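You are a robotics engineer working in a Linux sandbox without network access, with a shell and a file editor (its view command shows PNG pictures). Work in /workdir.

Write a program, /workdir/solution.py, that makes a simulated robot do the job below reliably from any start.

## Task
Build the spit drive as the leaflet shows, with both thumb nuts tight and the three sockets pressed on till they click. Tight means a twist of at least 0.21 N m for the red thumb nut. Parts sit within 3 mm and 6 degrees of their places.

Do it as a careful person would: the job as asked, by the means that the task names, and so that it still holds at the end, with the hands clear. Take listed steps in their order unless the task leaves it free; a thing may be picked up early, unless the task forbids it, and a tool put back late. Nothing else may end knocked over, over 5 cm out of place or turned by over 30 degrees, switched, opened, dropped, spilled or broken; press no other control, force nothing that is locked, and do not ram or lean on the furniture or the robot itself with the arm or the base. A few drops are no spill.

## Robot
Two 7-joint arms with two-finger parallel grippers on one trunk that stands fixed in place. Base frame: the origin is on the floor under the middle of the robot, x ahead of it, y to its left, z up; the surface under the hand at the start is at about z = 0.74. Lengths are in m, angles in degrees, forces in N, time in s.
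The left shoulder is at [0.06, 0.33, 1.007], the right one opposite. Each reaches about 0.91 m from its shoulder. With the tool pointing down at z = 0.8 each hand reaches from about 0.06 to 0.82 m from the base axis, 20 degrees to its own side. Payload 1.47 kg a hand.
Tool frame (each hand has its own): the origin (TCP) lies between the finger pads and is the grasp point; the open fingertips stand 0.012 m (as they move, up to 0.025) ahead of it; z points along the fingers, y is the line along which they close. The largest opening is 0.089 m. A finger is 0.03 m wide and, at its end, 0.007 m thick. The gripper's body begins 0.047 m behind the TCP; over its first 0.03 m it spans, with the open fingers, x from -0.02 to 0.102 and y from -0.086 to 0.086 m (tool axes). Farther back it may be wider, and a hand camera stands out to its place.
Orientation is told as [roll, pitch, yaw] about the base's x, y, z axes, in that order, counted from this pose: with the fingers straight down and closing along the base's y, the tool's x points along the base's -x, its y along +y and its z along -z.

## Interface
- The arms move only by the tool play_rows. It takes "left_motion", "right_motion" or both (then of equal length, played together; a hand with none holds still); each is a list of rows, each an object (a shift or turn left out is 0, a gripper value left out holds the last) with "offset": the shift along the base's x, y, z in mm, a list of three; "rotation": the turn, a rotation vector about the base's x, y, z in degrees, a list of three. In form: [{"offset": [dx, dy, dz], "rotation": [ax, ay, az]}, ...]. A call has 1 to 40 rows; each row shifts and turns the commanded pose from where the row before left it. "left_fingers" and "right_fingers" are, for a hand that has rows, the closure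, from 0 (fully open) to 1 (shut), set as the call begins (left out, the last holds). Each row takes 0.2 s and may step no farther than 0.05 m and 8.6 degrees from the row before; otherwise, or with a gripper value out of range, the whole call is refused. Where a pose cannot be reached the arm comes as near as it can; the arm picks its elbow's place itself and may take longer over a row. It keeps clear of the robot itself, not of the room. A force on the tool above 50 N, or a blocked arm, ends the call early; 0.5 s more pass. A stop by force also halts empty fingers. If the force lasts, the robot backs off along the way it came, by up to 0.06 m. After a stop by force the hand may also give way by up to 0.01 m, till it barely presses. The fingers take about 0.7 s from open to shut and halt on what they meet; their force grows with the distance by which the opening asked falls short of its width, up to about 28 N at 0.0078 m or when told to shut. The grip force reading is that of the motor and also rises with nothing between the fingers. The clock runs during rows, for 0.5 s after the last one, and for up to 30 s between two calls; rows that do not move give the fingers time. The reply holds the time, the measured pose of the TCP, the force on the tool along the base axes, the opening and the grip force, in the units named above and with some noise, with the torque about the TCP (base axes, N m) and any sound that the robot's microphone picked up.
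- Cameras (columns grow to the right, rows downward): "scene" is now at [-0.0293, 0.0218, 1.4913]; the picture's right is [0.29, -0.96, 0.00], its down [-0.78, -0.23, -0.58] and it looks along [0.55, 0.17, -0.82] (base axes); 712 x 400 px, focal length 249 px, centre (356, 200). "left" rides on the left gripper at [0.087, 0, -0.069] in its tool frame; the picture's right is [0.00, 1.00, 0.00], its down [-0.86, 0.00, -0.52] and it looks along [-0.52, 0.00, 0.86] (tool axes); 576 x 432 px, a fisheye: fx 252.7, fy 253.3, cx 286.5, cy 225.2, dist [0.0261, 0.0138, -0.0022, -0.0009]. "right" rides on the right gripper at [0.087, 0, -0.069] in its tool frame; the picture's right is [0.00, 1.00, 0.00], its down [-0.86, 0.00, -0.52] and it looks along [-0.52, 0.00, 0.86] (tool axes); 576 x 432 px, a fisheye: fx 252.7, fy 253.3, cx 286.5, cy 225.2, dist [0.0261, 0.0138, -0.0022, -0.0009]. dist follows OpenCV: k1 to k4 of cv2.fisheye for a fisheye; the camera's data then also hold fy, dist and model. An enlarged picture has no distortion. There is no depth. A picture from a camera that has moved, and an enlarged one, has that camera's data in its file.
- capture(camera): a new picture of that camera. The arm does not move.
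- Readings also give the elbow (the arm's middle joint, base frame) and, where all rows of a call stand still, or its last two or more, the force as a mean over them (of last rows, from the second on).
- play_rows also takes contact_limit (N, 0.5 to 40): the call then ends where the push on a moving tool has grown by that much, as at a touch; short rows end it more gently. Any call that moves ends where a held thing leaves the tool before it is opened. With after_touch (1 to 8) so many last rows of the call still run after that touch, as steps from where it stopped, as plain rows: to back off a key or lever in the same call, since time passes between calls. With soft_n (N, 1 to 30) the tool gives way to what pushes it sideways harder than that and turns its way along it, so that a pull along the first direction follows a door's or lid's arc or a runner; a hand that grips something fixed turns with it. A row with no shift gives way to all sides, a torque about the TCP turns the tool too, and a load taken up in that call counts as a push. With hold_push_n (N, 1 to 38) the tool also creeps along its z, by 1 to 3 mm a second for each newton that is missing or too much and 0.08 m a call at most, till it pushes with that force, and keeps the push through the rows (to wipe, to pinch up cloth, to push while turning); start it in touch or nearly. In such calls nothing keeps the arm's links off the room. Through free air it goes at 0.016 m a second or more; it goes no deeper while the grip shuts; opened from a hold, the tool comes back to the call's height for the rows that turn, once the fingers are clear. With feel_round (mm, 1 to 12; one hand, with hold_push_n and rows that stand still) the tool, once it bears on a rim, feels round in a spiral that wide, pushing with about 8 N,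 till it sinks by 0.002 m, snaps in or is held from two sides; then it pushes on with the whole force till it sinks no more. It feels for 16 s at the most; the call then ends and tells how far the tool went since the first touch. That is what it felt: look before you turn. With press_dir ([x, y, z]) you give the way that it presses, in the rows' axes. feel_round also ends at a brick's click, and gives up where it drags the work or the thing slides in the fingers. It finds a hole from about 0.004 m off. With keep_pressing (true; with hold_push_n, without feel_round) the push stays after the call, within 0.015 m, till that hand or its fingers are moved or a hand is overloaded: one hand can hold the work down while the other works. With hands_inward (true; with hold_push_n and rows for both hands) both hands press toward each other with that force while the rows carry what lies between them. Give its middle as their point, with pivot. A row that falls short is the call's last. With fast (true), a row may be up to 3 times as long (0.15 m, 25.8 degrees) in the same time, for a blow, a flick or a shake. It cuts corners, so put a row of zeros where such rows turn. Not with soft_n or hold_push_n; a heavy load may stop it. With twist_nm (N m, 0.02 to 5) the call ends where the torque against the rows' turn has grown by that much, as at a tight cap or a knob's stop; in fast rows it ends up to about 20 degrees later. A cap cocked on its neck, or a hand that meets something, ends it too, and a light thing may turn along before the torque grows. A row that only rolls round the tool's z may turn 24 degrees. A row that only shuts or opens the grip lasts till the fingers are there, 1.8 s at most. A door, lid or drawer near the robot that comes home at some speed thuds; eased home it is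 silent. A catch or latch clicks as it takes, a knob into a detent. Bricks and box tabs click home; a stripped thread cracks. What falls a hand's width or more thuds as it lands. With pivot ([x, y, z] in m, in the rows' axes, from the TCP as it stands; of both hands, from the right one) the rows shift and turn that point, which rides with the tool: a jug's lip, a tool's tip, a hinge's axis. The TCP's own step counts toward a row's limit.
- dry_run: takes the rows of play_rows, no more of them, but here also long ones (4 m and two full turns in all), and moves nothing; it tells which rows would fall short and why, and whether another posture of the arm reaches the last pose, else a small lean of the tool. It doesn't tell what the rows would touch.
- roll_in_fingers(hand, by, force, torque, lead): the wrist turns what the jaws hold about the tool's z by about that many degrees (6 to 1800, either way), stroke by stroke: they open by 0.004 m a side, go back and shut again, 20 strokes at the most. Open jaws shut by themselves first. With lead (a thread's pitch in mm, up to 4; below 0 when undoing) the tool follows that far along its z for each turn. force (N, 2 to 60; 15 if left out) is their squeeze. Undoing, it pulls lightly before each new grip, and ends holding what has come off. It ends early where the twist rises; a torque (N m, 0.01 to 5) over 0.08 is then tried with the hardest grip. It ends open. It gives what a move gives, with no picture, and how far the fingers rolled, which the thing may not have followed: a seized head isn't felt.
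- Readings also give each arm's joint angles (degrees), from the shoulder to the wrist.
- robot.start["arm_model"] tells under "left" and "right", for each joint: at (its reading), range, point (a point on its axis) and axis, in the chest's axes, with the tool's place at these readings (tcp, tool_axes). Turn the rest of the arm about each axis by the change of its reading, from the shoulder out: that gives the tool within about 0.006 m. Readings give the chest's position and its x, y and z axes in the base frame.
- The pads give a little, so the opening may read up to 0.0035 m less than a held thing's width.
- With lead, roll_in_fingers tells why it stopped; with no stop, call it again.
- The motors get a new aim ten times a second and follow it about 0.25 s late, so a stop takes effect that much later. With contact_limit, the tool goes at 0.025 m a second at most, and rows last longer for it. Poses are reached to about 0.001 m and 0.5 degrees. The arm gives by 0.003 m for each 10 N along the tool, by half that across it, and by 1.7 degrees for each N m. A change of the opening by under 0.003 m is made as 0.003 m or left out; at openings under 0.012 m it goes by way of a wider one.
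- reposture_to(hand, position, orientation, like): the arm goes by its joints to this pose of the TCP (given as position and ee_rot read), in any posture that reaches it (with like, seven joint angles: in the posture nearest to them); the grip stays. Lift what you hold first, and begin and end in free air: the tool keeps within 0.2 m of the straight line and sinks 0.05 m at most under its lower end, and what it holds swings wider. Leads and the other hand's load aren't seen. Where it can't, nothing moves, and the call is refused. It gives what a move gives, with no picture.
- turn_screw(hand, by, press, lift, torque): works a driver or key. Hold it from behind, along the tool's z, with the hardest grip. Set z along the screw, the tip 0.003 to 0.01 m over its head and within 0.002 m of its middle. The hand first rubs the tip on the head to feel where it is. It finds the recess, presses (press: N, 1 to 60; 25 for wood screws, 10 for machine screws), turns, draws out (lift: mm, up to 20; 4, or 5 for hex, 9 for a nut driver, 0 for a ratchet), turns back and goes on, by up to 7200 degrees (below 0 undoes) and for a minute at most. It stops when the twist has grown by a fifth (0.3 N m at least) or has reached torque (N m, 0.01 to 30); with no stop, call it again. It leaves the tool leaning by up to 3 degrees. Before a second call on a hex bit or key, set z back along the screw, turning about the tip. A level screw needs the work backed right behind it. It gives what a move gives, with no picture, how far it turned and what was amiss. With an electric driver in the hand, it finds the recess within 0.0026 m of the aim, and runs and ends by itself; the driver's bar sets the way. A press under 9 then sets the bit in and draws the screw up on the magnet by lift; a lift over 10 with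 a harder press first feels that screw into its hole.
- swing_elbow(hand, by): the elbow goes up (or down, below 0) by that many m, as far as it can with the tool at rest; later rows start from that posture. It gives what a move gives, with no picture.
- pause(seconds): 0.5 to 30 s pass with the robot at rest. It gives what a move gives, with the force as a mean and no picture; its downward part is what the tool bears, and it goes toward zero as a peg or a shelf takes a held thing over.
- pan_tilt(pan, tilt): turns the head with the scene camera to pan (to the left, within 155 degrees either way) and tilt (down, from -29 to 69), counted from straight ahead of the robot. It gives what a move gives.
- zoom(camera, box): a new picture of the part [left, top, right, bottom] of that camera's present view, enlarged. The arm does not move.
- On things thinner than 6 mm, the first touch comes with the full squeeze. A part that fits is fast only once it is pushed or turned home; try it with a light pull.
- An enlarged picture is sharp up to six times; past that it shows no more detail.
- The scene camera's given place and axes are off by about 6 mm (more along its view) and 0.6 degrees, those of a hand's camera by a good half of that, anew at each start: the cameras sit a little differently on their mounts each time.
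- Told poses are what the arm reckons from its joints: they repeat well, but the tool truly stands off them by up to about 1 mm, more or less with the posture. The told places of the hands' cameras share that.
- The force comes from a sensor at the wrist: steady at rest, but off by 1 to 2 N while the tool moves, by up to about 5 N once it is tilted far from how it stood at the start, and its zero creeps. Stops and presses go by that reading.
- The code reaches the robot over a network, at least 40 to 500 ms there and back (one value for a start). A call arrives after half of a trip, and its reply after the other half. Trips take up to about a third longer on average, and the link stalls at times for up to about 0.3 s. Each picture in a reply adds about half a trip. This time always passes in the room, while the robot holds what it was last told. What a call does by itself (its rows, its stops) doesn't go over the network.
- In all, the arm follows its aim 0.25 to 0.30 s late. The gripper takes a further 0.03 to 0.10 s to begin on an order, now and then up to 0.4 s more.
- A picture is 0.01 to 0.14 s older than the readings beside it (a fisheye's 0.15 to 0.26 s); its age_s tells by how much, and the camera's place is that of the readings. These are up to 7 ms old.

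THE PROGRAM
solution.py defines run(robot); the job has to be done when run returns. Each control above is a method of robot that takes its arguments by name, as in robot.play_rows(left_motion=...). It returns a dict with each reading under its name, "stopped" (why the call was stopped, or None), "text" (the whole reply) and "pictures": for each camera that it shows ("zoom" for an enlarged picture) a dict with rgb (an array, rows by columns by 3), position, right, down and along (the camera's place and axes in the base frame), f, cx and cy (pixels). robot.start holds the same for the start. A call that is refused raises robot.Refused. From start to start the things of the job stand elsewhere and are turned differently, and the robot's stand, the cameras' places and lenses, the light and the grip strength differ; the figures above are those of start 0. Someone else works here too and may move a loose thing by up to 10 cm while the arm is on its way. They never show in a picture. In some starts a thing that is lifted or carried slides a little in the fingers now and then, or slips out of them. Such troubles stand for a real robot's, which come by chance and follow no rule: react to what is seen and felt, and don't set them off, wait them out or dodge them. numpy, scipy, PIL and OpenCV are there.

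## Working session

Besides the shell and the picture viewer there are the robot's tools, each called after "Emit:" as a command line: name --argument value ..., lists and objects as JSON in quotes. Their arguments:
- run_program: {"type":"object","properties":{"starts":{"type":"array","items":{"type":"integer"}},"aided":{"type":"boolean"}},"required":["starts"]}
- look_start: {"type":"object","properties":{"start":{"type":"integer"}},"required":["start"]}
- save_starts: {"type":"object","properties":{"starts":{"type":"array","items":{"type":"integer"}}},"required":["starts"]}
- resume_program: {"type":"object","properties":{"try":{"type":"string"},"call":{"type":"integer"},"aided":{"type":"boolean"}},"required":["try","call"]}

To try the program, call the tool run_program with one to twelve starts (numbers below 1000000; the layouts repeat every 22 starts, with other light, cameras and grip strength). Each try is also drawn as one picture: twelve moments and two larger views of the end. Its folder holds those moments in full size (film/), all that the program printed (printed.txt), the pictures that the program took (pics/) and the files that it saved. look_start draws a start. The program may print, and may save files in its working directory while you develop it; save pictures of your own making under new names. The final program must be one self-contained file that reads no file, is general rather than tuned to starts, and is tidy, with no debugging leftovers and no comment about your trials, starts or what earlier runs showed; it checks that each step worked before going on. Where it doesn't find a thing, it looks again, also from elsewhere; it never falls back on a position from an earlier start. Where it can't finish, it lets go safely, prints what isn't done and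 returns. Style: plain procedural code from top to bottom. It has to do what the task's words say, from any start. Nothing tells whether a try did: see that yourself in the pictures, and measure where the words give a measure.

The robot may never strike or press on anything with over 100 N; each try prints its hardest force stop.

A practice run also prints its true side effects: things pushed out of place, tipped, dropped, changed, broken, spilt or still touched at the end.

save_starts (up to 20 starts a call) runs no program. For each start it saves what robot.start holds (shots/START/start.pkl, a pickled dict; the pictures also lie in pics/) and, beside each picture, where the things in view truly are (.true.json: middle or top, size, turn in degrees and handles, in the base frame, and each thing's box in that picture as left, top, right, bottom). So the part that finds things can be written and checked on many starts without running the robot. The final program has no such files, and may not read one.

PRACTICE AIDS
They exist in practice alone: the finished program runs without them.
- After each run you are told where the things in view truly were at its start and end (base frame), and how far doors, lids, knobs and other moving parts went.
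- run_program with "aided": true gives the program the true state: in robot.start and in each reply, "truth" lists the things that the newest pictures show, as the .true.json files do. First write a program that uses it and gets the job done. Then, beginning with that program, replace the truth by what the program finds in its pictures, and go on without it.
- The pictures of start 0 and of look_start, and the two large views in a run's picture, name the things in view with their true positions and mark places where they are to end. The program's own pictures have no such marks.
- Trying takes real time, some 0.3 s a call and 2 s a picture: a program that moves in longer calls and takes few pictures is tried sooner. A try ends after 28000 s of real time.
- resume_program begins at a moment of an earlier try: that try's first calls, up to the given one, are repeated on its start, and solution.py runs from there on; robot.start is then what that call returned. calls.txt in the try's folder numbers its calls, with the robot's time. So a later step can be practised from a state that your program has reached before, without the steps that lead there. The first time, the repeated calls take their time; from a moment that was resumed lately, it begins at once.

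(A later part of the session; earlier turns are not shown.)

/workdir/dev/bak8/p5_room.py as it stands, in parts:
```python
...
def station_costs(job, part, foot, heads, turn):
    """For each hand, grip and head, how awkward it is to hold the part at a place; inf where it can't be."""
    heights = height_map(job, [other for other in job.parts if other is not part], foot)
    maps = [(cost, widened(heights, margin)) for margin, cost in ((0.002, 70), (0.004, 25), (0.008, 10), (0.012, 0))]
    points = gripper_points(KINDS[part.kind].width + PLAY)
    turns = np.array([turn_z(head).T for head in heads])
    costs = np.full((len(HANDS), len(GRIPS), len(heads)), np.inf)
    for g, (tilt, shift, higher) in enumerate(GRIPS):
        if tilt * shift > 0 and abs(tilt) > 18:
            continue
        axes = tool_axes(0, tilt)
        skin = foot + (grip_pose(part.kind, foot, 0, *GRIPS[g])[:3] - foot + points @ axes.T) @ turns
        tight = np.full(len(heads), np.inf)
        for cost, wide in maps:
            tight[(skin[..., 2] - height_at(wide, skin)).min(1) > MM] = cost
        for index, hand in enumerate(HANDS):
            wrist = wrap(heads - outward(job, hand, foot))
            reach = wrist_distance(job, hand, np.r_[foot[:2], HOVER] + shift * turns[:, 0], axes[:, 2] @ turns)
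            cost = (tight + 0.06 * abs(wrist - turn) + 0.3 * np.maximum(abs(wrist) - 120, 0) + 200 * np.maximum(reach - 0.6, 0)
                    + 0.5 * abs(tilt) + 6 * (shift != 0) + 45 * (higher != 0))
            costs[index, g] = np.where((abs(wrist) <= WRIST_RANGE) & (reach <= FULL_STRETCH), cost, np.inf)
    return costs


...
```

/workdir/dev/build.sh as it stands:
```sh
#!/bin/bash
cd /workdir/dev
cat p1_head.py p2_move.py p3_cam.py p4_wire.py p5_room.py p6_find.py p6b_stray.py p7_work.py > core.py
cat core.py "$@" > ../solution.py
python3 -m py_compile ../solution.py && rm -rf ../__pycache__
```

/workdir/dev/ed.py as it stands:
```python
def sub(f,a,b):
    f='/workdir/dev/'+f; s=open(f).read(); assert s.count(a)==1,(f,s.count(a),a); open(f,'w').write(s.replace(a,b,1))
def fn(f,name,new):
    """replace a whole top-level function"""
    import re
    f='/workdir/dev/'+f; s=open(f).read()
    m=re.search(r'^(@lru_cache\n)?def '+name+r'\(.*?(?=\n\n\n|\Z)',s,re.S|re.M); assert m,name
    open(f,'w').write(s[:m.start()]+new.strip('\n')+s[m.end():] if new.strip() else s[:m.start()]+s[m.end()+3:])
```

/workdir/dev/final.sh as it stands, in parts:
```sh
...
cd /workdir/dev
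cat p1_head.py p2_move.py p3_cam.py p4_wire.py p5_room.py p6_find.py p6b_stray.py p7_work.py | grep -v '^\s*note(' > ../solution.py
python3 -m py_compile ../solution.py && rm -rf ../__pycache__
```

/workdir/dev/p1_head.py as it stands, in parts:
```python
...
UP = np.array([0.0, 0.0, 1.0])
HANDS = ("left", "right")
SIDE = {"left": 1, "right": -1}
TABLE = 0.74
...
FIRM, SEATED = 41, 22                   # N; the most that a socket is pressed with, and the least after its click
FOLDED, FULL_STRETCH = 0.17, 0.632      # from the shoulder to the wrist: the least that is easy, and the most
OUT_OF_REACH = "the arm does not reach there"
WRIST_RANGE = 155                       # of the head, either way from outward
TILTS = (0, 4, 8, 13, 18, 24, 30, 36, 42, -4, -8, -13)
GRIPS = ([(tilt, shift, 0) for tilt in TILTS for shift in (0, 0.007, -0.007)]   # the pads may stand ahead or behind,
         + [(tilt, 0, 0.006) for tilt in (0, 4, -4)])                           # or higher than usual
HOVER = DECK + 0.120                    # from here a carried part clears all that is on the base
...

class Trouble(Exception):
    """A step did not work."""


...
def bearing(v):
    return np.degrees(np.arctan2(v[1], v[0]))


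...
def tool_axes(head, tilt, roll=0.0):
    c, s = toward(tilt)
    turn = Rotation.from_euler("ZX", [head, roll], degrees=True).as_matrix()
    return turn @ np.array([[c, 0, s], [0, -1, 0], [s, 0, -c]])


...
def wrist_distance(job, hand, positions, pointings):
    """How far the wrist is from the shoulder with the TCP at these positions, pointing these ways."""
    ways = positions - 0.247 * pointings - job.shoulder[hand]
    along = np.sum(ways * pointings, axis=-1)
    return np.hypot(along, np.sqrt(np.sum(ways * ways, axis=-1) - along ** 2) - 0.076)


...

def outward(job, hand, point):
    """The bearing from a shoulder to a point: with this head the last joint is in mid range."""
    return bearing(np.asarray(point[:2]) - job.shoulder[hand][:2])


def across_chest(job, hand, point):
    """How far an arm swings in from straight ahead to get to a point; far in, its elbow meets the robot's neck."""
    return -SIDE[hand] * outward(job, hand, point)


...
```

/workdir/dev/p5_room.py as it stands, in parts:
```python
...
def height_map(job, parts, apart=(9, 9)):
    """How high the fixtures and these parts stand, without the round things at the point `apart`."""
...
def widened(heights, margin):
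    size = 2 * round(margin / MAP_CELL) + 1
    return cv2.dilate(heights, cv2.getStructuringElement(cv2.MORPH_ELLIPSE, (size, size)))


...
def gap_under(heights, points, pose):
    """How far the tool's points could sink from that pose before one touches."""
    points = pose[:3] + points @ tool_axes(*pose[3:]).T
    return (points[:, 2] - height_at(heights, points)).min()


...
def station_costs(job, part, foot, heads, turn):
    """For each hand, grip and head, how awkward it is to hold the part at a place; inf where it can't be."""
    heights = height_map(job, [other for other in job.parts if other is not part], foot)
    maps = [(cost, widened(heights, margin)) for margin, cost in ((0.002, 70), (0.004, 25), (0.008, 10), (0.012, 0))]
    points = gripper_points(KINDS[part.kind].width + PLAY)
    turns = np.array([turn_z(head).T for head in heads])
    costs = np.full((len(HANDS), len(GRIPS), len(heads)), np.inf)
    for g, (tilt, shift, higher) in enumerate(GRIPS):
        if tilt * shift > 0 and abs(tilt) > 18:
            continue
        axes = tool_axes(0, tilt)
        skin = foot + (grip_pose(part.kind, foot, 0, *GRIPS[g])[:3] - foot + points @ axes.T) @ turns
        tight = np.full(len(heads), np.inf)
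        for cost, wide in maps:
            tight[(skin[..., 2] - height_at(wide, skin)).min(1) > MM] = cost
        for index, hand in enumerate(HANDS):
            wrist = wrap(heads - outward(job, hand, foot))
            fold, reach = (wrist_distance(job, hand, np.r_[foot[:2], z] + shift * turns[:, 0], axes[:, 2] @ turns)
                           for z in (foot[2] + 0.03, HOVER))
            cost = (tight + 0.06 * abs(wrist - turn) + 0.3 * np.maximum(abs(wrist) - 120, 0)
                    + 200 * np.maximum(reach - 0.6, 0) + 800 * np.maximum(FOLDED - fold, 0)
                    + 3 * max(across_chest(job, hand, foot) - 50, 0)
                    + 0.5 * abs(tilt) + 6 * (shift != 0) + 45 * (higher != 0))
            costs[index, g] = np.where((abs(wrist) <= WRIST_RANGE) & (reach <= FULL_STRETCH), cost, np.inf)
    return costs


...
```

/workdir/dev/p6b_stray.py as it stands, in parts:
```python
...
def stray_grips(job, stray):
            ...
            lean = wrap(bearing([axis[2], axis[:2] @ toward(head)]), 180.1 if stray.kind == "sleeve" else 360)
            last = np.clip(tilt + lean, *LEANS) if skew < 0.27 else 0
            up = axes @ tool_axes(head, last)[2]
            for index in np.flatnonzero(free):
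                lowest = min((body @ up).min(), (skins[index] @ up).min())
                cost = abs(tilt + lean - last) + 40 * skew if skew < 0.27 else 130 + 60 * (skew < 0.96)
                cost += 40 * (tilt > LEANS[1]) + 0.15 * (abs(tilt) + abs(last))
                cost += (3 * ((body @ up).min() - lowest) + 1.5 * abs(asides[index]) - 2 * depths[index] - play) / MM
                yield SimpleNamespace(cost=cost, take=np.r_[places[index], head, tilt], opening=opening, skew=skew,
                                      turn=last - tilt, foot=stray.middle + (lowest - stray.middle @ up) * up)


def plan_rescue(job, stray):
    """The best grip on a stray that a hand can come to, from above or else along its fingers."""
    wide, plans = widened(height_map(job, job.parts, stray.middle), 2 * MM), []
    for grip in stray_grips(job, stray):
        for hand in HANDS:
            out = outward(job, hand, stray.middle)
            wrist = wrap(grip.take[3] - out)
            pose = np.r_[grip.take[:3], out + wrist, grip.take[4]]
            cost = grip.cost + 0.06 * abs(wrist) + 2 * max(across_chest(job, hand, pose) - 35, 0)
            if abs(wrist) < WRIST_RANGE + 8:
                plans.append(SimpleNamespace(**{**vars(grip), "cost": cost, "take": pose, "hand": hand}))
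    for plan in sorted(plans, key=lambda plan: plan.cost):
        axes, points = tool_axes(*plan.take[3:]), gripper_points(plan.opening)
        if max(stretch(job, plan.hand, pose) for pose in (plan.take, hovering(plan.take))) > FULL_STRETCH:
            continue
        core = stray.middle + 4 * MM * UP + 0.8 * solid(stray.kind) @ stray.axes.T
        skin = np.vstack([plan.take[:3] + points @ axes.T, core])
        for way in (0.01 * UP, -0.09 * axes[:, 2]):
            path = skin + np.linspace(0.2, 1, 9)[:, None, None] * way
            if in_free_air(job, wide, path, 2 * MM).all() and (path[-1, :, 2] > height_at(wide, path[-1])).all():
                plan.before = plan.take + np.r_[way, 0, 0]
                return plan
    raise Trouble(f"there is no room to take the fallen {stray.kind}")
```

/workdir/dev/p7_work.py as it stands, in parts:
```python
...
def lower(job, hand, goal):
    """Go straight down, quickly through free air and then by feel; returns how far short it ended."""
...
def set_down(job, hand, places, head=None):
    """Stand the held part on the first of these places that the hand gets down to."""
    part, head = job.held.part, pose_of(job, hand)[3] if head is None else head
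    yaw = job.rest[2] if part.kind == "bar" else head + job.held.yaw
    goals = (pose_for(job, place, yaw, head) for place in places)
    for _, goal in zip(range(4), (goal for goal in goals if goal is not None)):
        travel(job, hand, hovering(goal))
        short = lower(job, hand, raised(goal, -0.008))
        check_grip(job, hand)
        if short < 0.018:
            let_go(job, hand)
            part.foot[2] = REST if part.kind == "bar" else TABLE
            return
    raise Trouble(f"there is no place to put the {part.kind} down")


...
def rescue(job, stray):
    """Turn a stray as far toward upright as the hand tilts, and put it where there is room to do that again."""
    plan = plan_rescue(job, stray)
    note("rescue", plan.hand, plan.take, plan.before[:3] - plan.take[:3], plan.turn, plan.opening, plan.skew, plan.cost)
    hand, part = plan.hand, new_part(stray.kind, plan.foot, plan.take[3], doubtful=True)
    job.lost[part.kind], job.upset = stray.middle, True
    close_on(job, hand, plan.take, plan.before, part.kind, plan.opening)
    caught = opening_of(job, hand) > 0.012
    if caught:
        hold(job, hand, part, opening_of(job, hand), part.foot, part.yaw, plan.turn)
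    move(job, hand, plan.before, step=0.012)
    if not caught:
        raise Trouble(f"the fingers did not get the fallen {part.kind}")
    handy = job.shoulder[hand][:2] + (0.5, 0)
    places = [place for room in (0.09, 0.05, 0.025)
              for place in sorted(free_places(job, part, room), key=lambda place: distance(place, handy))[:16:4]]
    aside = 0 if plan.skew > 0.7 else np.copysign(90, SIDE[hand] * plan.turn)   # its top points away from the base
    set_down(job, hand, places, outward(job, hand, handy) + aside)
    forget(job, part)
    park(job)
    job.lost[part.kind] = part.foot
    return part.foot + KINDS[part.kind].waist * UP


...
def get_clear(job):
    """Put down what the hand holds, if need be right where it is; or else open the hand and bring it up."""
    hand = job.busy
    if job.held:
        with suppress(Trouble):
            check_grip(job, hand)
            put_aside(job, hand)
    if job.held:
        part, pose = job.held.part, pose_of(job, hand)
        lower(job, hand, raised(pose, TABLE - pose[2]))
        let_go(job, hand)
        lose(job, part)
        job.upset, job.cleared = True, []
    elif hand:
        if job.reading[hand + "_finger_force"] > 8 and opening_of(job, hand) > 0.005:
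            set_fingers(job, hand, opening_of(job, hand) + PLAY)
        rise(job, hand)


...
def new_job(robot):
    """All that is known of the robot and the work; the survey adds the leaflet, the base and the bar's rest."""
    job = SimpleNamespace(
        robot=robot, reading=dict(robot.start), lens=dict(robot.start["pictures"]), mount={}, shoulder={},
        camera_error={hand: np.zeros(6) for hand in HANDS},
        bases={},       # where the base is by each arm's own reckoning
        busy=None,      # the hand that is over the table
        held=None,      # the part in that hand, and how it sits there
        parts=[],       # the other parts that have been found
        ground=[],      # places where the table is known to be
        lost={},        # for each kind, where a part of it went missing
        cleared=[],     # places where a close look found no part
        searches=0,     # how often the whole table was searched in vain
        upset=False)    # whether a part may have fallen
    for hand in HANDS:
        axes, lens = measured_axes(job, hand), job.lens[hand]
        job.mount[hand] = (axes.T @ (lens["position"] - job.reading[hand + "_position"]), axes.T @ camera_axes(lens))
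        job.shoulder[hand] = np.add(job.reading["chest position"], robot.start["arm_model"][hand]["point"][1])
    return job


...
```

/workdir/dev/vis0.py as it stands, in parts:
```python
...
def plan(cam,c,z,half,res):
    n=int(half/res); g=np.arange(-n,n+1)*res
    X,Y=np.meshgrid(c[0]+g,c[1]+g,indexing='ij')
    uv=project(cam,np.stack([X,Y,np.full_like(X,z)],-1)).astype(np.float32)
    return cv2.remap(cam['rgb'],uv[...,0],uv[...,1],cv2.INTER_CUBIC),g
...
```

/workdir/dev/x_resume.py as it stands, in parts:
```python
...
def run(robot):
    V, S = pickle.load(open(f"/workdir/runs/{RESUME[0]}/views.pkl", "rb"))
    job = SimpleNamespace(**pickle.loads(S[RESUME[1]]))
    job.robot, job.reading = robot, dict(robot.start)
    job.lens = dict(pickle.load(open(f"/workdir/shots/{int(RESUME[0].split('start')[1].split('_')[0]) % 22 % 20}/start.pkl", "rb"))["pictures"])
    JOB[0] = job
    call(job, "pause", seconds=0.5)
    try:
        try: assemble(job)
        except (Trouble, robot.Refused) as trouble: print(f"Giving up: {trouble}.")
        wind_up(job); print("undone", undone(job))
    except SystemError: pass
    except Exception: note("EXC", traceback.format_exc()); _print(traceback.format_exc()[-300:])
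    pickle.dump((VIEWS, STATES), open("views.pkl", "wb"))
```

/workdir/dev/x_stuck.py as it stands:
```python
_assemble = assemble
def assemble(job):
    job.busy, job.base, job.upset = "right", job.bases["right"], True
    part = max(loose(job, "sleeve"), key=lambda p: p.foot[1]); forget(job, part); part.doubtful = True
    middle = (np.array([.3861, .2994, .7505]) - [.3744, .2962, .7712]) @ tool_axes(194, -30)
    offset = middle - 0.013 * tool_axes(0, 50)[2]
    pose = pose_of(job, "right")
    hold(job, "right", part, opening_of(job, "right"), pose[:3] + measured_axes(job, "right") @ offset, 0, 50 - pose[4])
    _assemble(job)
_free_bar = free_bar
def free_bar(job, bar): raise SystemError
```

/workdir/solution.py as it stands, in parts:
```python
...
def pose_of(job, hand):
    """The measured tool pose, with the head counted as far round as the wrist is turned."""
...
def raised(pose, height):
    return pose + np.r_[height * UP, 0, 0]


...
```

```bash
cd /workdir/dev; cat > tidy5.py <<'EOF'
from ed import *
fn('p1_head.py','across_chest','')
sub('p1_head.py','''def outward(job, hand, point):''','''def strain(job, hand, positions, pointings):
    """The cost of poses for which an arm has to fold up tight, or to swing in till its elbow meets the neck."""
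    swing = -SIDE[hand] * bearing((positions - WRIST * pointings - job.shoulder[hand]).T)
    fold = FOLDED - wrist_distance(job, hand, positions, pointings)
    return 800 * np.maximum(fold, 0) + 3 * np.maximum(swing - 50, 0)


def outward(job, hand, point):''')
sub('p1_head.py','''positions - 0.247 * pointings''','''positions - WRIST * pointings''')
sub('p1_head.py','''FOLDED, FULL_STRETCH =''','''WRIST = 0.247                           # from the TCP back to the wrist
FOLDED, FULL_STRETCH =''')
sub('p1_head.py','''OUT_OF_REACH = "the arm does not reach there"
''','')
sub('p1_head.py','''

class Trouble''','''OUT_OF_REACH = "the arm does not reach there"


class Trouble''')
sub('p5_room.py','''            fold, reach = (wrist_distance(job, hand, np.r_[foot[:2], z] + shift * turns[:, 0], axes[:, 2] @ turns)
                           for z in (foot[2] + 0.03, HOVER))
            cost = (tight + 0.06 * abs(wrist - turn) + 0.3 * np.maximum(abs(wrist) - 120, 0)
                    + 200 * np.maximum(reach - 0.6, 0) + 800 * np.maximum(FOLDED - fold, 0)
                    + 3 * max(across_chest(job, hand, foot) - 50, 0)
''','''            reach = wrist_distance(job, hand, np.r_[foot[:2], HOVER] + shift * turns[:, 0], axes[:, 2] @ turns)
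            cost = (tight + 0.06 * abs(wrist - turn) + 0.3 * np.maximum(abs(wrist) - 120, 0)
                    + 200 * np.maximum(reach - 0.6, 0) + strain(job, hand, foot + 0.03 * UP, axes[:, 2] @ turns)
''')
sub('p6b_stray.py','''            cost = grip.cost + 0.06 * abs(wrist) + 2 * max(across_chest(job, hand, pose) - 35, 0)
''','''            failures = sum(np.all(abs(pose - failed) < (0.03, 0.03, 0.03, 20, 15)) for failed in job.failed_grips[hand])
            cost = grip.cost + 0.06 * abs(wrist) + strain(job, hand, pose[:3], grip.pointing) + 40 * failures
''')
sub('p6b_stray.py','''                yield SimpleNamespace(cost=cost, take=np.r_[places[index], head, tilt], opening=opening, skew=skew,
                                      turn=last - tilt, foot=stray.middle + (lowest - stray.middle @ up) * up)
''','''                yield SimpleNamespace(cost=cost, take=np.r_[places[index], head, tilt], pointing=axes[:, 2],
                                      opening=opening, skew=skew, turn=last - tilt,
                                      foot=stray.middle + (lowest - stray.middle @ up) * up)
''')
sub('p7_work.py','''    job.lost[part.kind], job.upset = stray.middle, True
''','''    job.lost[part.kind], job.upset = stray.middle, True
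    job.failed_grips[hand].append(plan.take)   # till it has worked
''')
sub('p7_work.py','''    set_down(job, hand, places, outward(job, hand, handy) + aside)
''','''    set_down(job, hand, places, outward(job, hand, handy) + aside)
    job.failed_grips[hand].pop()
''')
sub('p7_work.py','''        camera_error={hand: np.zeros(6) for hand in HANDS},
''','''        camera_error={hand: np.zeros(6) for hand in HANDS}, failed_grips={hand: [] for hand in HANDS},
''')
sub('p7_work.py','''    for _, goal in zip(range(4), (goal for goal in goals if goal is not None)):
''','''    easy = (goal for goal in goals if goal is not None and strain(job, hand, goal[:3], tool_axes(*goal[3:])[:, 2]) < 30)
    for _, goal in zip(range(4), easy):
''')
sub('p7_work.py','''        lower(job, hand, raised(pose, TABLE - pose[2]))
''','''        lower(job, hand, raised(pose, TABLE - pose[2]))
        if gap_under(widened(height_map(job, job.parts), 0.02), job.held.points, pose_of(job, hand)) > 0.04:
            raise Trouble(f"the hand does not get down with the {part.kind}")
''')
EOF
python3 tidy5.py; sed -i 's/    job.robot, job.reading = robot, dict(robot.start)/    job.robot, job.reading = robot, dict(robot.start); job.failed_grips = getattr(job, "failed_grips", {h: [] for h in HANDS})/' x_resume.py; ./final.sh; python3 lint.py; grep -n '.\{121,\}' ../solution.py | cut -c1-150; sed -n 76,92p ../solution.py; ./res.sh 049_start123 147 x_stuck.py
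```

```text
unused top: ['run']
SURE = {"brass gear": 0.3, "white gear": 0.5, "thumb nut": 0.55, "socket": 0.55, "sleeve": 0.5, "bar": 0.5}
ON_POST = 0.42                          # least quality where a post or the fingers hide some of a part
STANDS_OFF = {"thumb nut": 0.0073, "socket": 0.005}   # over their seats, till they are screwed or pressed on
TIGHT = 0.35                            # N m; well over the 0.21 that is asked
LEAD = 0.00125
SIGHTS = ((2, -115, 0.96), (-1, -70, 0.885), (3, -25, 0.89), (0, 25, 0.96), (3, 70, 0.96), (-1, 115, 0.89),
          (2, 90, 0.92), (1, 0, 0.92), (2, -90, 0.92))   # post (from the middle to the hand's side), turn, height
SIDES = ((0, 0), (130, -10), (-130, -10), (70, 0), (-70, 0), (160, -22), (-160, -22), (100, -22), (-100, -22),
         (35, -22), (-35, -22))           # turn and tilt, to look at one place from several sides
SEARCH_PLACES = [(ahead, side * aside, turn) for turn in (0, 70) for side in (1, -1)
                 for ahead, aside in ((0.1, 0.12), (0.1, 0.42), (-0.16, 0.42), (-0.16, 0.12))]
OUT_OF_REACH = "the arm does not reach there"


class Trouble(Exception):
    """A step did not work."""
```

Emit:
resume_program --try "049_start123" --call 194 --aided true

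```text
start 123: the program ran to its end; ended at 470 s after 55 calls; force stops 0; side effects: none; picture: runs/052_start123/film.png
truly, at the start (base frame, m): large brass gear middle [0.578, 0.093, 0.763], turned -76.0 degrees; large brass gear middle [0.5, 0.307, 0.763], turned -53.0 degrees; large brass gear middle [0.374, 0.167, 0.763], turned -177.0 degrees; small white gear middle [0.569, -0.173, 0.752], turned 109.0 degrees; spacer sleeve middle [0.285, 0.17, 0.753], turned 94.0 degrees; small white gear middle [0.416, -0.386, 0.752], turned -161.0 degrees; spacer sleeve middle [0.354, 0.296, 0.753], turned 30.0 degrees; blue bearing bar middle [0.332, -0.093, 0.758], turned -95.0 degrees; red thumb nut middle [0.622, -0.369, 0.749], turned -149.0 degrees; red thumb nut middle [0.522, -0.258, 0.749], turned -34.0 degrees; black spit socket middle [0.243, -0.058, 0.756], turned 66.0 degrees; black spit socket middle [0.623, -0.289, 0.756], turned -82.0 degrees; black spit socket middle [0.507, -0.377, 0.756], turned -112.0 degrees; leaflet middle [0.76, 0.05, 0.873], turned -94.0 degrees; bar rest middle [0.332, -0.093, 0.747], turned -95.0 degrees
truly, at the end (base frame, m): large brass gear middle [0.475, -0.154, 0.813], turned -91.0 degrees; large brass gear middle [0.475, 0.073, 0.813], turned -72.0 degrees; large brass gear middle [0.475, -0.04, 0.813], turned 179.0 degrees; small white gear middle [0.475, 0.017, 0.802], turned 135.0 degrees; spacer sleeve middle [0.475, -0.218, 0.803], turned 69.0 degrees; small white gear middle [0.475, -0.097, 0.802], turned -163.0 degrees; spacer sleeve middle [0.475, 0.138, 0.803], turned -36.0 degrees; blue bearing bar middle [0.332, -0.093, 0.758], turned -95.0 degrees; red thumb nut middle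 [0.622, -0.369, 0.749], turned -149.0 degrees; red thumb nut middle [0.522, -0.258, 0.749], turned -34.0 degrees; black spit socket middle [0.243, -0.058, 0.756], turned 66.0 degrees; black spit socket middle [0.623, -0.289, 0.756], turned -82.0 degrees; black spit socket middle [0.507, -0.377, 0.756], turned -112.0 degrees; bar rest middle [0.332, -0.093, 0.747], turned -95.0 degrees; leaflet middle [0.76, 0.05, 0.873], turned -94.0 degrees
```

```bash
cd /workdir/dev; ./build.sh debug.py
```

```text
(no output)
```

Emit:
run_program --starts '[133,136,143,145,151,152,153,132,134,138,142,150]' --aided true

```text
start 133: the program ran to its end; ended at 1119 s after 436 calls; force stops 0; side effects: none; picture: runs/053_start133/film.png
truly, at the start (base frame, m): large brass gear middle [0.679, 0.399, 0.763], turned 138.0 degrees; large brass gear middle [0.386, 0.447, 0.763], turned 22.0 degrees; large brass gear middle [0.419, 0.264, 0.763], turned -146.0 degrees; small white gear middle [0.381, -0.272, 0.752], turned -88.0 degrees; spacer sleeve middle [0.25, 0.33, 0.753], turned -174.0 degrees; small white gear middle [0.472, -0.347, 0.752], turned -38.0 degrees; spacer sleeve middle [0.365, 0.166, 0.753], turned 57.0 degrees; blue bearing bar middle [0.29, -0.094, 0.758], turned -89.0 degrees; red thumb nut middle [0.321, -0.438, 0.749], turned -130.0 degrees; red thumb nut middle [0.601, -0.272, 0.749], turned -14.0 degrees; black spit socket middle [0.415, -0.132, 0.756], turned 170.0 degrees; black spit socket middle [0.536, -0.254, 0.756], turned 138.0 degrees; black spit socket middle [0.59, -0.412, 0.756], turned 166.0 degrees; bar rest middle [0.29, -0.094, 0.747], turned -89.0 degrees
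truly, at the end (base frame, m): large brass gear middle [0.475, -0.04, 0.813], turned 89.0 degrees; large brass gear middle [0.475, 0.073, 0.813], turned -16.0 degrees; large brass gear middle [0.475, -0.153, 0.813], turned 178.0 degrees; small white gear middle [0.475, 0.017, 0.802], turned -45.0 degrees; spacer sleeve middle [0.475, 0.138, 0.803], turned -144.0 degrees; small white gear middle [0.475, -0.096, 0.802], turned -43.0 degrees; spacer sleeve middle [0.475, -0.218, 0.803], turned -3.0 degrees; blue bearing bar middle [0.474, -0.04, 0.82], turned -90.0 degrees; red thumb nut middle [0.475, -0.218, 0.833], turned -94.0 degrees; red thumb nut middle [0.475, 0.138, 0.833], turned 21.0 degrees; black spit socket middle [0.475, -0.04, 0.841], turned 90.0 degrees; black spit socket middle [0.475, 0.073, 0.841], turned -88.0 degrees; black spit socket middle [0.475, -0.153, 0.841], turned 180.0 degrees
the thumb nut is not where it was; trying again
no hand can take the socket to its place; trying again
Standing a stray socket where a hand can take it.
the socket does not sit right on its post; trying again
The spit drive is built.

start 136: the program ran to its end; ended at 1066 s after 460 calls; force stops 0; side effects: none; picture: runs/053_start136/film.png
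truly, at the start (base frame, m): large brass gear middle [0.561, 0.284, 0.763], turned 77.0 degrees; large brass gear middle [0.389, 0.594, 0.763], turned 26.0 degrees; large brass gear middle [0.351, 0.418, 0.763], turned -159.0 degrees; small white gear middle [0.376, -0.261, 0.752], turned 159.0 degrees; spacer sleeve middle [0.602, 0.386, 0.753], turned -78.0 degrees; small white gear middle [0.399, -0.171, 0.752], turned -48.0 degrees; spacer sleeve middle [0.435, 0.388, 0.753], turned -98.0 degrees; blue bearing bar middle [0.301, 0.108, 0.758], turned -84.0 degrees; red thumb nut middle [0.507, -0.056, 0.749], turned 174.0 degrees; red thumb nut middle [0.438, -0.288, 0.749], turned 2.0 degrees; black spit socket middle [0.508, -0.173, 0.756], turned 168.0 degrees; black spit socket middle [0.395, 0.123, 0.756], turned 162.0 degrees; black spit socket middle [0.558, -0.089, 0.756], turned -121.0 degrees; bar rest middle [0.301, 0.108, 0.747], turned -84.0 degrees; leaflet middle [0.772, 0.251, 0.873], turned -103.0 degrees
truly, at the end (base frame, m): large brass gear middle [0.475, 0.047, 0.813], turned 52.0 degrees; large brass gear middle [0.475, 0.273, 0.813], turned -18.0 degrees; large brass gear middle [0.475, 0.16, 0.813], turned 179.0 degrees; small white gear middle [0.475, 0.104, 0.802], turned -162.0 degrees; spacer sleeve middle [0.475, -0.017, 0.803], turned -173.0 degrees; small white gear middle [0.475, 0.217, 0.802], turned -15.0 degrees; spacer sleeve middle [0.475, 0.338, 0.803], turned -92.0 degrees; blue bearing bar middle [0.476, 0.161, 0.82], turned -90.0 degrees; red thumb nut middle [0.475, 0.338, 0.833], turned -21.0 degrees; red thumb nut middle [0.475, -0.018, 0.833], turned 34.0 degrees; black spit socket middle [0.475, 0.047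, 0.841], turned -180.0 degrees; black spit socket middle [0.475, 0.273, 0.841], turned -180.0 degrees; black spit socket middle [0.475, 0.16, 0.841], turned -90.0 degrees
the thumb nut slipped out of the fingers; trying again
Standing a stray thumb nut where a hand can take it.
Standing a stray thumb nut where a hand can take it.
The spit drive is built.

start 143: the program ran to its end; ended at 1083 s after 394 calls; force stops 0; side effects: none; picture: runs/053_start143/film.png
truly, at the start (base frame, m): large brass gear middle [0.582, 0.209, 0.763], turned 130.0 degrees; large brass gear middle [0.517, 0.596, 0.763], turned -85.0 degrees; large brass gear middle [0.331, 0.529, 0.763], turned -139.0 degrees; small white gear middle [0.552, -0.077, 0.752], turned 118.0 degrees; spacer sleeve middle [0.567, 0.45, 0.753], turned -161.0 degrees; small white gear middle [0.384, -0.217, 0.752], turned -30.0 degrees; spacer sleeve middle [0.318, 0.353, 0.753], turned 147.0 degrees; blue bearing bar middle [0.289, 0.099, 0.758], turned -89.0 degrees; red thumb nut middle [0.586, 0.081, 0.749], turned 10.0 degrees; red thumb nut middle [0.402, -0.355, 0.749], turned 39.0 degrees; black spit socket middle [0.379, -0.132, 0.756], turned -14.0 degrees; black spit socket middle [0.636, -0.142, 0.756], turned 132.0 degrees; black spit socket middle [0.403, -0.037, 0.756], turned -123.0 degrees; bar rest middle [0.289, 0.099, 0.747], turned -89.0 degrees; leaflet middle [0.78, 0.156, 0.873], turned -96.0 degrees
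truly, at the end (base frame, m): large brass gear middle [0.475, 0.046, 0.813], turned 126.0 degrees; large brass gear middle [0.475, 0.273, 0.813], turned -109.0 degrees; large brass gear middle [0.475, 0.16, 0.813], turned 178.0 degrees; small white gear middle [0.475, 0.216, 0.802], turned 138.0 degrees; spacer sleeve middle [0.475, 0.338, 0.803], turned -88.0 degrees; small white gear middle [0.475, 0.103, 0.802], turned -13.0 degrees; spacer sleeve middle [0.475, -0.018, 0.803], turned 86.0 degrees; blue bearing bar middle [0.476, 0.16, 0.82], turned -90.0 degrees; red thumb nut middle [0.475, 0.338, 0.833], turned 36.0 degrees; red thumb nut middle [0.475, -0.018, 0.833], turned 77.0 degrees; black spit socket middle [0.475, 0.16, 0.841], turned -1.0 degrees; black spit socket middle [0.475, 0.046, 0.841], turned -180.0 degrees; black spit socket middle [0.475, 0.273, 0.841], turned 0.0 degrees
The spit drive is built.

start 145: the program ran to its end; ended at 972 s after 369 calls; force stops 1, the hardest at 50 N; side effects: none; picture: runs/053_start145/film.png
truly, at the start (base frame, m): large brass gear middle [0.578, 0.093, 0.763], turned -76.0 degrees; large brass gear middle [0.5, 0.307, 0.763], turned -53.0 degrees; large brass gear middle [0.374, 0.167, 0.763], turned -177.0 degrees; small white gear middle [0.569, -0.173, 0.752], turned 109.0 degrees; spacer sleeve middle [0.285, 0.17, 0.753], turned 94.0 degrees; small white gear middle [0.416, -0.386, 0.752], turned -161.0 degrees; spacer sleeve middle [0.354, 0.296, 0.753], turned 30.0 degrees; blue bearing bar middle [0.332, -0.093, 0.758], turned -95.0 degrees; red thumb nut middle [0.622, -0.369, 0.749], turned -149.0 degrees; red thumb nut middle [0.522, -0.258, 0.749],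 turned -34.0 degrees; black spit socket middle [0.243, -0.058, 0.756], turned 66.0 degrees; black spit socket middle [0.623, -0.289, 0.756], turned -82.0 degrees; black spit socket middle [0.507, -0.377, 0.756], turned -112.0 degrees; bar rest middle [0.332, -0.093, 0.747], turned -95.0 degrees; leaflet middle [0.76, 0.05, 0.873], turned -94.0 degrees
truly, at the end (base frame, m): large brass gear middle [0.475, -0.153, 0.813], turned -92.0 degrees; large brass gear middle [0.475, 0.073, 0.813], turned -74.0 degrees; large brass gear middle [0.475, -0.04, 0.813], turned 178.0 degrees; small white gear middle [0.475, 0.017, 0.802], turned 138.0 degrees; spacer sleeve middle [0.475, -0.218, 0.803], turned 66.0 degrees; small white gear middle [0.475, -0.097, 0.802], turned -160.0 degrees; spacer sleeve middle [0.475, 0.137, 0.803], turned -19.0 degrees; blue bearing bar middle [0.474, -0.04, 0.82], turned -90.0 degrees; red thumb nut middle [0.475, -0.218, 0.833], turned -127.0 degrees; red thumb nut middle [0.475, 0.138, 0.833], turned -99.0 degrees; black spit socket middle [0.475, 0.073, 0.841], turned 0.0 degrees; black spit socket middle [0.475, -0.04, 0.841], turned -91.0 degrees; black spit socket middle [0.475, -0.153, 0.841], turned -90.0 degrees
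The spit drive is built.

start 151: the program ran to its end; ended at 942 s after 392 calls; force stops 0; side effects: none; picture: runs/053_start151/film.png
truly, at the start (base frame, m): large brass gear middle [0.569, 0.288, 0.763], turned -112.0 degrees; large brass gear middle [0.359, 0.577, 0.763], turned -27.0 degrees; large brass gear middle [0.363, 0.427, 0.763], turned 2.0 degrees; small white gear middle [0.554, 0.077, 0.752], turned 1.0 degrees; spacer sleeve middle [0.531, 0.483, 0.753], turned -18.0 degrees; small white gear middle [0.398, -0.082, 0.752], turned 144.0 degrees; spacer sleeve middle [0.398, 0.141, 0.753], turned 29.0 degrees; blue bearing bar middle [0.308, 0.177, 0.758], turned -92.0 degrees; red thumb nut middle [0.608, -0.069, 0.749], turned -43.0 degrees; red thumb nut middle [0.427, -0.357, 0.749], turned 139.0 degrees; black spit socket middle [0.283, -0.092, 0.756], turned -69.0 degrees; black spit socket middle [0.653, -0.144, 0.756], turned 73.0 degrees; black spit socket middle [0.303, -0.324, 0.756], turned -173.0 degrees; bar rest middle [0.308, 0.177, 0.747], turned -92.0 degrees; leaflet middle [0.791, 0.138, 0.873], turned -97.0 degrees
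truly, at the end (base frame, m): large brass gear middle [0.475, 0.047, 0.813], turned -127.0 degrees; large brass gear middle [0.475, 0.273, 0.813], turned -72.0 degrees; large brass gear middle [0.475, 0.16, 0.813], turned -18.0 degrees; small white gear middle [0.475, 0.217, 0.802], turned -15.0 degrees; spacer sleeve middle [0.476, 0.338, 0.803], turned 55.0 degrees; small white gear middle [0.475, 0.104, 0.802], turned 135.0 degrees; spacer sleeve middle [0.475, -0.018, 0.803], turned -66.0 degrees; blue bearing bar middle [0.476, 0.16, 0.82], turned -90.0 degrees; red thumb nut middle [0.475, 0.338, 0.833], turned -6.0 degrees; red thumb nut middle [0.475, -0.018, 0.833], turned -171.0 degrees; black spit socket middle [0.475, 0.273, 0.841], turned 0.0 degrees; black spit socket middle [0.475, 0.16, 0.841], turned 91.0 degrees; black spit socket middle [0.475, 0.047, 0.841], turned 180.0 degrees
The spit drive is built.

start 152: the program ran to its end; ended at 915 s after 382 calls; force stops 0; side effects: none; picture: runs/053_start152/film.png
truly, at the start (base frame, m): large brass gear middle [0.345, 0.407, 0.763], turned -167.0 degrees; large brass gear middle [0.574, 0.441, 0.763], turned 38.0 degrees; large brass gear middle [0.625, 0.263, 0.763], turned 112.0 degrees; small white gear middle [0.609, -0.285, 0.752], turned -39.0 degrees; spacer sleeve middle [0.261, 0.301, 0.753], turned 47.0 degrees; small white gear middle [0.379, -0.335, 0.752], turned 40.0 degrees; spacer sleeve middle [0.341, 0.228, 0.753], turned -161.0 degrees; blue bearing bar middle [0.357, -0.005, 0.758], turned -92.0 degrees; red thumb nut middle [0.571, -0.071, 0.749], turned -129.0 degrees; red thumb nut middle [0.549, -0.135, 0.749], turned -147.0 degrees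; black spit socket middle [0.269, -0.182, 0.756], turned 46.0 degrees; black spit socket middle [0.481, -0.311, 0.756], turned 73.0 degrees; black spit socket middle [0.658, -0.438, 0.756], turned -25.0 degrees; bar rest middle [0.357, -0.005, 0.747], turned -92.0 degrees
truly, at the end (base frame, m): large brass gear middle [0.475, -0.04, 0.813], turned 144.0 degrees; large brass gear middle [0.475, 0.073, 0.813], turned 0.0 degrees; large brass gear middle [0.475, -0.153, 0.813], turned 70.0 degrees; small white gear middle [0.475, 0.017, 0.802], turned 17.0 degrees; spacer sleeve middle [0.475, 0.138, 0.803], turned -24.0 degrees; small white gear middle [0.475, -0.096, 0.802], turned 46.0 degrees; spacer sleeve middle [0.475, -0.218, 0.803], turned -179.0 degrees; blue bearing bar middle [0.475, -0.04, 0.82], turned -90.0 degrees; red thumb nut middle [0.475, 0.138, 0.833], turned -112.0 degrees; red thumb nut middle [0.475, -0.218, 0.833], turned -123.0 degrees; black spit socket middle [0.475, 0.073, 0.841], turned 90.0 degrees; black spit socket middle [0.475, -0.04, 0.841], turned 90.0 degrees; black spit socket middle [0.475, -0.153, 0.841], turned 0.0 degrees
The spit drive is built.

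start 153: the program ran to its end; ended at 1176 s after 411 calls; force stops 1, the hardest at 50 N; side effects: none; picture: runs/053_start153/film.png
truly, at the start (base frame, m): large brass gear middle [0.643, 0.264, 0.763], turned 59.0 degrees; large brass gear middle [0.47, 0.302, 0.763], turned -49.0 degrees; large brass gear middle [0.424, 0.435, 0.763], turned 175.0 degrees; small white gear middle [0.394, -0.176, 0.752], turned 116.0 degrees; spacer sleeve middle [0.561, 0.126, 0.753], turned 134.0 degrees; small white gear middle [0.519, -0.314, 0.752], turned 11.0 degrees; spacer sleeve middle [0.645, 0.414, 0.753], turned 73.0 degrees; blue bearing bar middle [0.312, 0.027, 0.758], turned -89.0 degrees; red thumb nut middle [0.601, -0.387, 0.749], turned 147.0 degrees; red thumb nut middle [0.449, -0.335, 0.749], turned 171.0 degrees; black spit socket middle [0.38, 0.006, 0.756], turned -174.0 degrees; black spit socket middle [0.542, -0.183, 0.756], turned -114.0 degrees; black spit socket middle [0.487, -0.413, 0.756], turned -175.0 degrees; bar rest middle [0.312, 0.027, 0.747], turned -89.0 degrees
truly, at the end (base frame, m): large brass gear middle [0.475, -0.153, 0.813], turned 15.0 degrees; large brass gear middle [0.475, -0.04, 0.813], turned -73.0 degrees; large brass gear middle [0.475, 0.073, 0.813], turned 144.0 degrees; small white gear middle [0.475, 0.016, 0.802], turned 167.0 degrees; spacer sleeve middle [0.475, -0.218, 0.803], turned 64.0 degrees; small white gear middle [0.475, -0.096, 0.802], turned 18.0 degrees; spacer sleeve middle [0.475, 0.138, 0.803], turned -23.0 degrees; blue bearing bar middle [0.476, -0.041, 0.82], turned -90.0 degrees; red thumb nut middle [0.475, -0.218, 0.833], turned 168.0 degrees;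 red thumb nut middle [0.475, 0.138, 0.833], turned -142.0 degrees; black spit socket middle [0.475, 0.073, 0.841], turned 178.0 degrees; black spit socket middle [0.475, -0.04, 0.841], turned -90.0 degrees; black spit socket middle [0.475, -0.153, 0.841], turned -180.0 degrees
The spit drive is built.

start 132: the program ran to its end; ended at 952 s after 415 calls; force stops 0; side effects: none; picture: runs/053_start132/film.png
truly, at the start (base frame, m): large brass gear middle [0.676, 0.308, 0.763], turned 22.0 degrees; large brass gear middle [0.586, 0.49, 0.763], turned -28.0 degrees; large brass gear middle [0.463, 0.516, 0.763], turned 135.0 degrees; small white gear middle [0.761, -0.156, 0.752], turned 71.0 degrees; spacer sleeve middle [0.453, 0.608, 0.753], turned 97.0 degrees; small white gear middle [0.493, -0.242, 0.752], turned -52.0 degrees; spacer sleeve middle [0.339, 0.32, 0.753], turned -162.0 degrees; blue bearing bar middle [0.434, 0.24, 0.758], turned -93.0 degrees; red thumb nut middle [0.395, -0.215, 0.749], turned 168.0 degrees; red thumb nut middle [0.51, -0.046, 0.749], turned -60.0 degrees; black spit socket middle [0.348, -0.157, 0.756], turned -149.0 degrees; black spit socket middle [0.437, -0.097, 0.756], turned 139.0 degrees; black spit socket middle [0.711, -0.289, 0.756], turned 67.0 degrees; bar rest middle [0.434, 0.24, 0.747], turned -93.0 degrees
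truly, at the end (base frame, m): large brass gear middle [0.575, 0.046, 0.813], turned -1.0 degrees; large brass gear middle [0.575, 0.16, 0.813], turned -54.0 degrees; large brass gear middle [0.575, 0.273, 0.813], turned 108.0 degrees; small white gear middle [0.575, 0.216, 0.802], turned 105.0 degrees; spacer sleeve middle [0.575, 0.338, 0.803], turned 158.0 degrees; small white gear middle [0.575, 0.104, 0.802], turned -45.0 degrees; spacer sleeve middle [0.575, -0.018, 0.803], turned 111.0 degrees; blue bearing bar middle [0.574, 0.16, 0.82], turned -90.0 degrees; red thumb nut middle [0.575, -0.018, 0.833], turned -172.0 degrees; red thumb nut middle [0.575, 0.338, 0.833], turned 80.0 degrees; black spit socket middle [0.575, 0.16, 0.841], turned -90.0 degrees; black spit socket middle [0.576, 0.273, 0.841], turned -180.0 degrees; black spit socket middle [0.575, 0.046, 0.841], turned 90.0 degrees
The spit drive is built.

start 134: the program ran to its end; ended at 970 s after 387 calls; force stops 1, the hardest at 50 N; side effects: none; picture: runs/053_start134/film.png
truly, at the start (base frame, m): large brass gear middle [0.686, 0.162, 0.763], turned 111.0 degrees; large brass gear middle [0.59, 0.453, 0.763], turned -147.0 degrees; large brass gear middle [0.548, 0.216, 0.763], turned -41.0 degrees; small white gear middle [0.741, -0.328, 0.752], turned 174.0 degrees; spacer sleeve middle [0.698, 0.244, 0.753], turned 40.0 degrees; small white gear middle [0.541, -0.446, 0.752], turned -109.0 degrees; spacer sleeve middle [0.676, 0.299, 0.753], turned -126.0 degrees; blue bearing bar middle [0.398, 0.017, 0.758], turned -101.0 degrees; red thumb nut middle [0.656, -0.047, 0.749], turned -15.0 degrees; red thumb nut middle [0.385, -0.238, 0.749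], turned -177.0 degrees; black spit socket middle [0.504, -0.542, 0.756], turned -112.0 degrees; black spit socket middle [0.339, -0.301, 0.756], turned 109.0 degrees; black spit socket middle [0.411, -0.493, 0.756], turned 13.0 degrees; bar rest middle [0.398, 0.017, 0.747], turned -101.0 degrees
truly, at the end (base frame, m): large brass gear middle [0.575, -0.154, 0.813], turned 89.0 degrees; large brass gear middle [0.575, 0.073, 0.813], turned -178.0 degrees; large brass gear middle [0.575, -0.04, 0.813], turned -54.0 degrees; small white gear middle [0.575, 0.016, 0.802], turned -165.0 degrees; spacer sleeve middle [0.574, -0.218, 0.803], turned 29.0 degrees; small white gear middle [0.575, -0.097, 0.802], turned -103.0 degrees; spacer sleeve middle [0.575, 0.138, 0.803], turned 151.0 degrees; blue bearing bar middle [0.574, -0.04, 0.82], turned -90.0 degrees; red thumb nut middle [0.575, 0.138, 0.833], turned 30.0 degrees; red thumb nut middle [0.575, -0.218, 0.833], turned -180.0 degrees; black spit socket middle [0.575, -0.154, 0.841], turned -91.0 degrees; black spit socket middle [0.575, 0.073, 0.841], turned 91.0 degrees; black spit socket middle [0.575, -0.04, 0.841], turned 92.0 degrees
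The spit drive is built.

start 138: the program ran to its end; ended at 944 s after 394 calls; force stops 1, the hardest at 50 N; side effects: none; picture: runs/053_start138/film.png
truly, at the start (base frame, m): large brass gear middle [0.769, 0.205, 0.763], turned 53.0 degrees; large brass gear middle [0.492, 0.335, 0.763], turned -119.0 degrees; large brass gear middle [0.72, 0.363, 0.763], turned 63.0 degrees; small white gear middle [0.874, -0.288, 0.752], turned 65.0 degrees; spacer sleeve middle [0.642, 0.526, 0.753], turned -152.0 degrees; small white gear middle [0.638, -0.333, 0.752], turned -23.0 degrees; spacer sleeve middle [0.624, 0.444, 0.753], turned 25.0 degrees; blue bearing bar middle [0.55, -0.038, 0.758], turned -82.0 degrees; red thumb nut middle [0.715, -0.181, 0.749], turned 97.0 degrees; red thumb nut middle [0.761, -0.022, 0.749], turned 51.0 degrees; black spit socket middle [0.727, -0.425, 0.756], turned -149.0 degrees; black spit socket middle [0.463, -0.129, 0.756], turned -110.0 degrees; black spit socket middle [0.543, -0.284, 0.756], turned -104.0 degrees; bar rest middle [0.55, -0.038, 0.747], turned -82.0 degrees
truly, at the end (base frame, m): large brass gear middle [0.675, -0.053, 0.813], turned 35.0 degrees; large brass gear middle [0.675, 0.06, 0.813], turned -145.0 degrees; large brass gear middle [0.675, 0.173, 0.813], turned 54.0 degrees; small white gear middle [0.675, 0.117, 0.802], turned 107.0 degrees; spacer sleeve middle [0.675, 0.238, 0.803], turned -79.0 degrees; small white gear middle [0.675, 0.004, 0.802], turned -14.0 degrees; spacer sleeve middle [0.675, -0.118, 0.803], turned -46.0 degrees; blue bearing bar middle [0.675, 0.06, 0.82], turned -90.0 degrees; red thumb nut middle [0.675, -0.118, 0.833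], turned -174.0 degrees; red thumb nut middle [0.675, 0.238, 0.833], turned 53.0 degrees; black spit socket middle [0.675, -0.053, 0.841], turned -90.0 degrees; black spit socket middle [0.675, 0.173, 0.841], turned -90.0 degrees; black spit socket middle [0.675, 0.06, 0.841], turned -90.0 degrees
The spit drive is built.

start 142: the program ran to its end; ended at 937 s after 396 calls; force stops 1, the hardest at 50 N; side effects: none; picture: runs/053_start142/film.png
truly, at the start (base frame, m): large brass gear middle [0.509, 0.282, 0.763], turned 159.0 degrees; large brass gear middle [0.661, 0.379, 0.763], turned -144.0 degrees; large brass gear middle [0.682, 0.071, 0.763], turned -112.0 degrees; small white gear middle [0.637, -0.301, 0.752], turned -125.0 degrees; spacer sleeve middle [0.543, 0.38, 0.753], turned -3.0 degrees; small white gear middle [0.39, -0.284, 0.752], turned -11.0 degrees; spacer sleeve middle [0.409, 0.371, 0.753], turned -117.0 degrees; blue bearing bar middle [0.49, -0.028, 0.758], turned -99.0 degrees; red thumb nut middle [0.667, -0.47, 0.749], turned 129.0 degrees; red thumb nut middle [0.667, -0.173, 0.749], turned -44.0 degrees; black spit socket middle [0.543, -0.34, 0.756], turned 177.0 degrees; black spit socket middle [0.543, -0.273, 0.756], turned -109.0 degrees; black spit socket middle [0.752, -0.385, 0.756], turned -116.0 degrees; bar rest middle [0.49, -0.028, 0.747], turned -99.0 degrees
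truly, at the end (base frame, m): large brass gear middle [0.575, 0.01, 0.813], turned 141.0 degrees; large brass gear middle [0.575, 0.123, 0.813], turned -164.0 degrees; large brass gear middle [0.575, -0.104, 0.813], turned -129.0 degrees; small white gear middle [0.575, -0.047, 0.802], turned -131.0 degrees; spacer sleeve middle [0.575, 0.188, 0.803], turned -100.0 degrees; small white gear middle [0.575, 0.066, 0.802], turned 19.0 degrees; spacer sleeve middle [0.574, -0.168, 0.803], turned 162.0 degrees; blue bearing bar middle [0.575, 0.01, 0.82], turned -90.0 degrees; red thumb nut middle [0.575, -0.168, 0.833], turned 168.0 degrees; red thumb nut middle [0.575, 0.188, 0.833], turned -10.0 degrees; black spit socket middle [0.575, 0.01, 0.841], turned -180.0 degrees; black spit socket middle [0.575, 0.123, 0.841], turned -92.0 degrees; black spit socket middle [0.575, -0.104, 0.841], turned -91.0 degrees
The spit drive is built.

start 150: the program ran to its end; ended at 1199 s after 486 calls; force stops 1, the hardest at 50 N; side effects: none; picture: runs/053_start150/film.png
truly, at the start (base frame, m): large brass gear middle [0.769, 0.424, 0.763], turned 96.0 degrees; large brass gear middle [0.87, 0.518, 0.763], turned 97.0 degrees; large brass gear middle [0.577, 0.427, 0.763], turned -79.0 degrees; small white gear middle [0.536, -0.368, 0.752], turned -147.0 degrees; spacer sleeve middle [0.456, 0.339, 0.753], turned -70.0 degrees; small white gear middle [0.587, -0.166, 0.752], turned 159.0 degrees; spacer sleeve middle [0.6, 0.134, 0.753], turned -28.0 degrees; blue bearing bar middle [0.522, 0.165, 0.758], turned -89.0 degrees; red thumb nut middle [0.666, -0.243, 0.749], turned 82.0 degrees; black spit socket middle [0.466, -0.178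, 0.756], turned 143.0 degrees; black spit socket middle [0.737, -0.118, 0.756], turned -136.0 degrees; black spit socket middle [0.571, -0.3, 0.756], turned 160.0 degrees; bar rest middle [0.522, 0.165, 0.747], turned -89.0 degrees
truly, at the end (base frame, m): large brass gear middle [0.675, 0.16, 0.813], turned 72.0 degrees; large brass gear middle [0.675, 0.273, 0.813], turned 90.0 degrees; large brass gear middle [0.675, 0.047, 0.813], turned -108.0 degrees; small white gear middle [0.675, 0.104, 0.802], turned -136.0 degrees; spacer sleeve middle [0.675, 0.338, 0.803], turned -144.0 degrees; small white gear middle [0.675, 0.217, 0.802], turned -165.0 degrees; spacer sleeve middle [0.675, -0.018, 0.803], turned 15.0 degrees; blue bearing bar middle [0.676, 0.16, 0.82], turned -90.0 degrees; red thumb nut middle [0.675, 0.338, 0.833], turned 108.0 degrees; red thumb nut middle [0.675, -0.018, 0.833], turned 102.0 degrees; black spit socket middle [0.675, 0.16, 0.841], turned -179.0 degrees; black spit socket middle [0.675, 0.273, 0.841], turned -90.0 degrees; black spit socket middle [0.675, 0.047, 0.841], turned 179.0 degrees
the sleeve slipped out of the fingers; trying again
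Standing a stray sleeve where a hand can take it.
Standing a stray sleeve where a hand can take it.
the socket does not sit right on its post; trying again
The spit drive is built.
```

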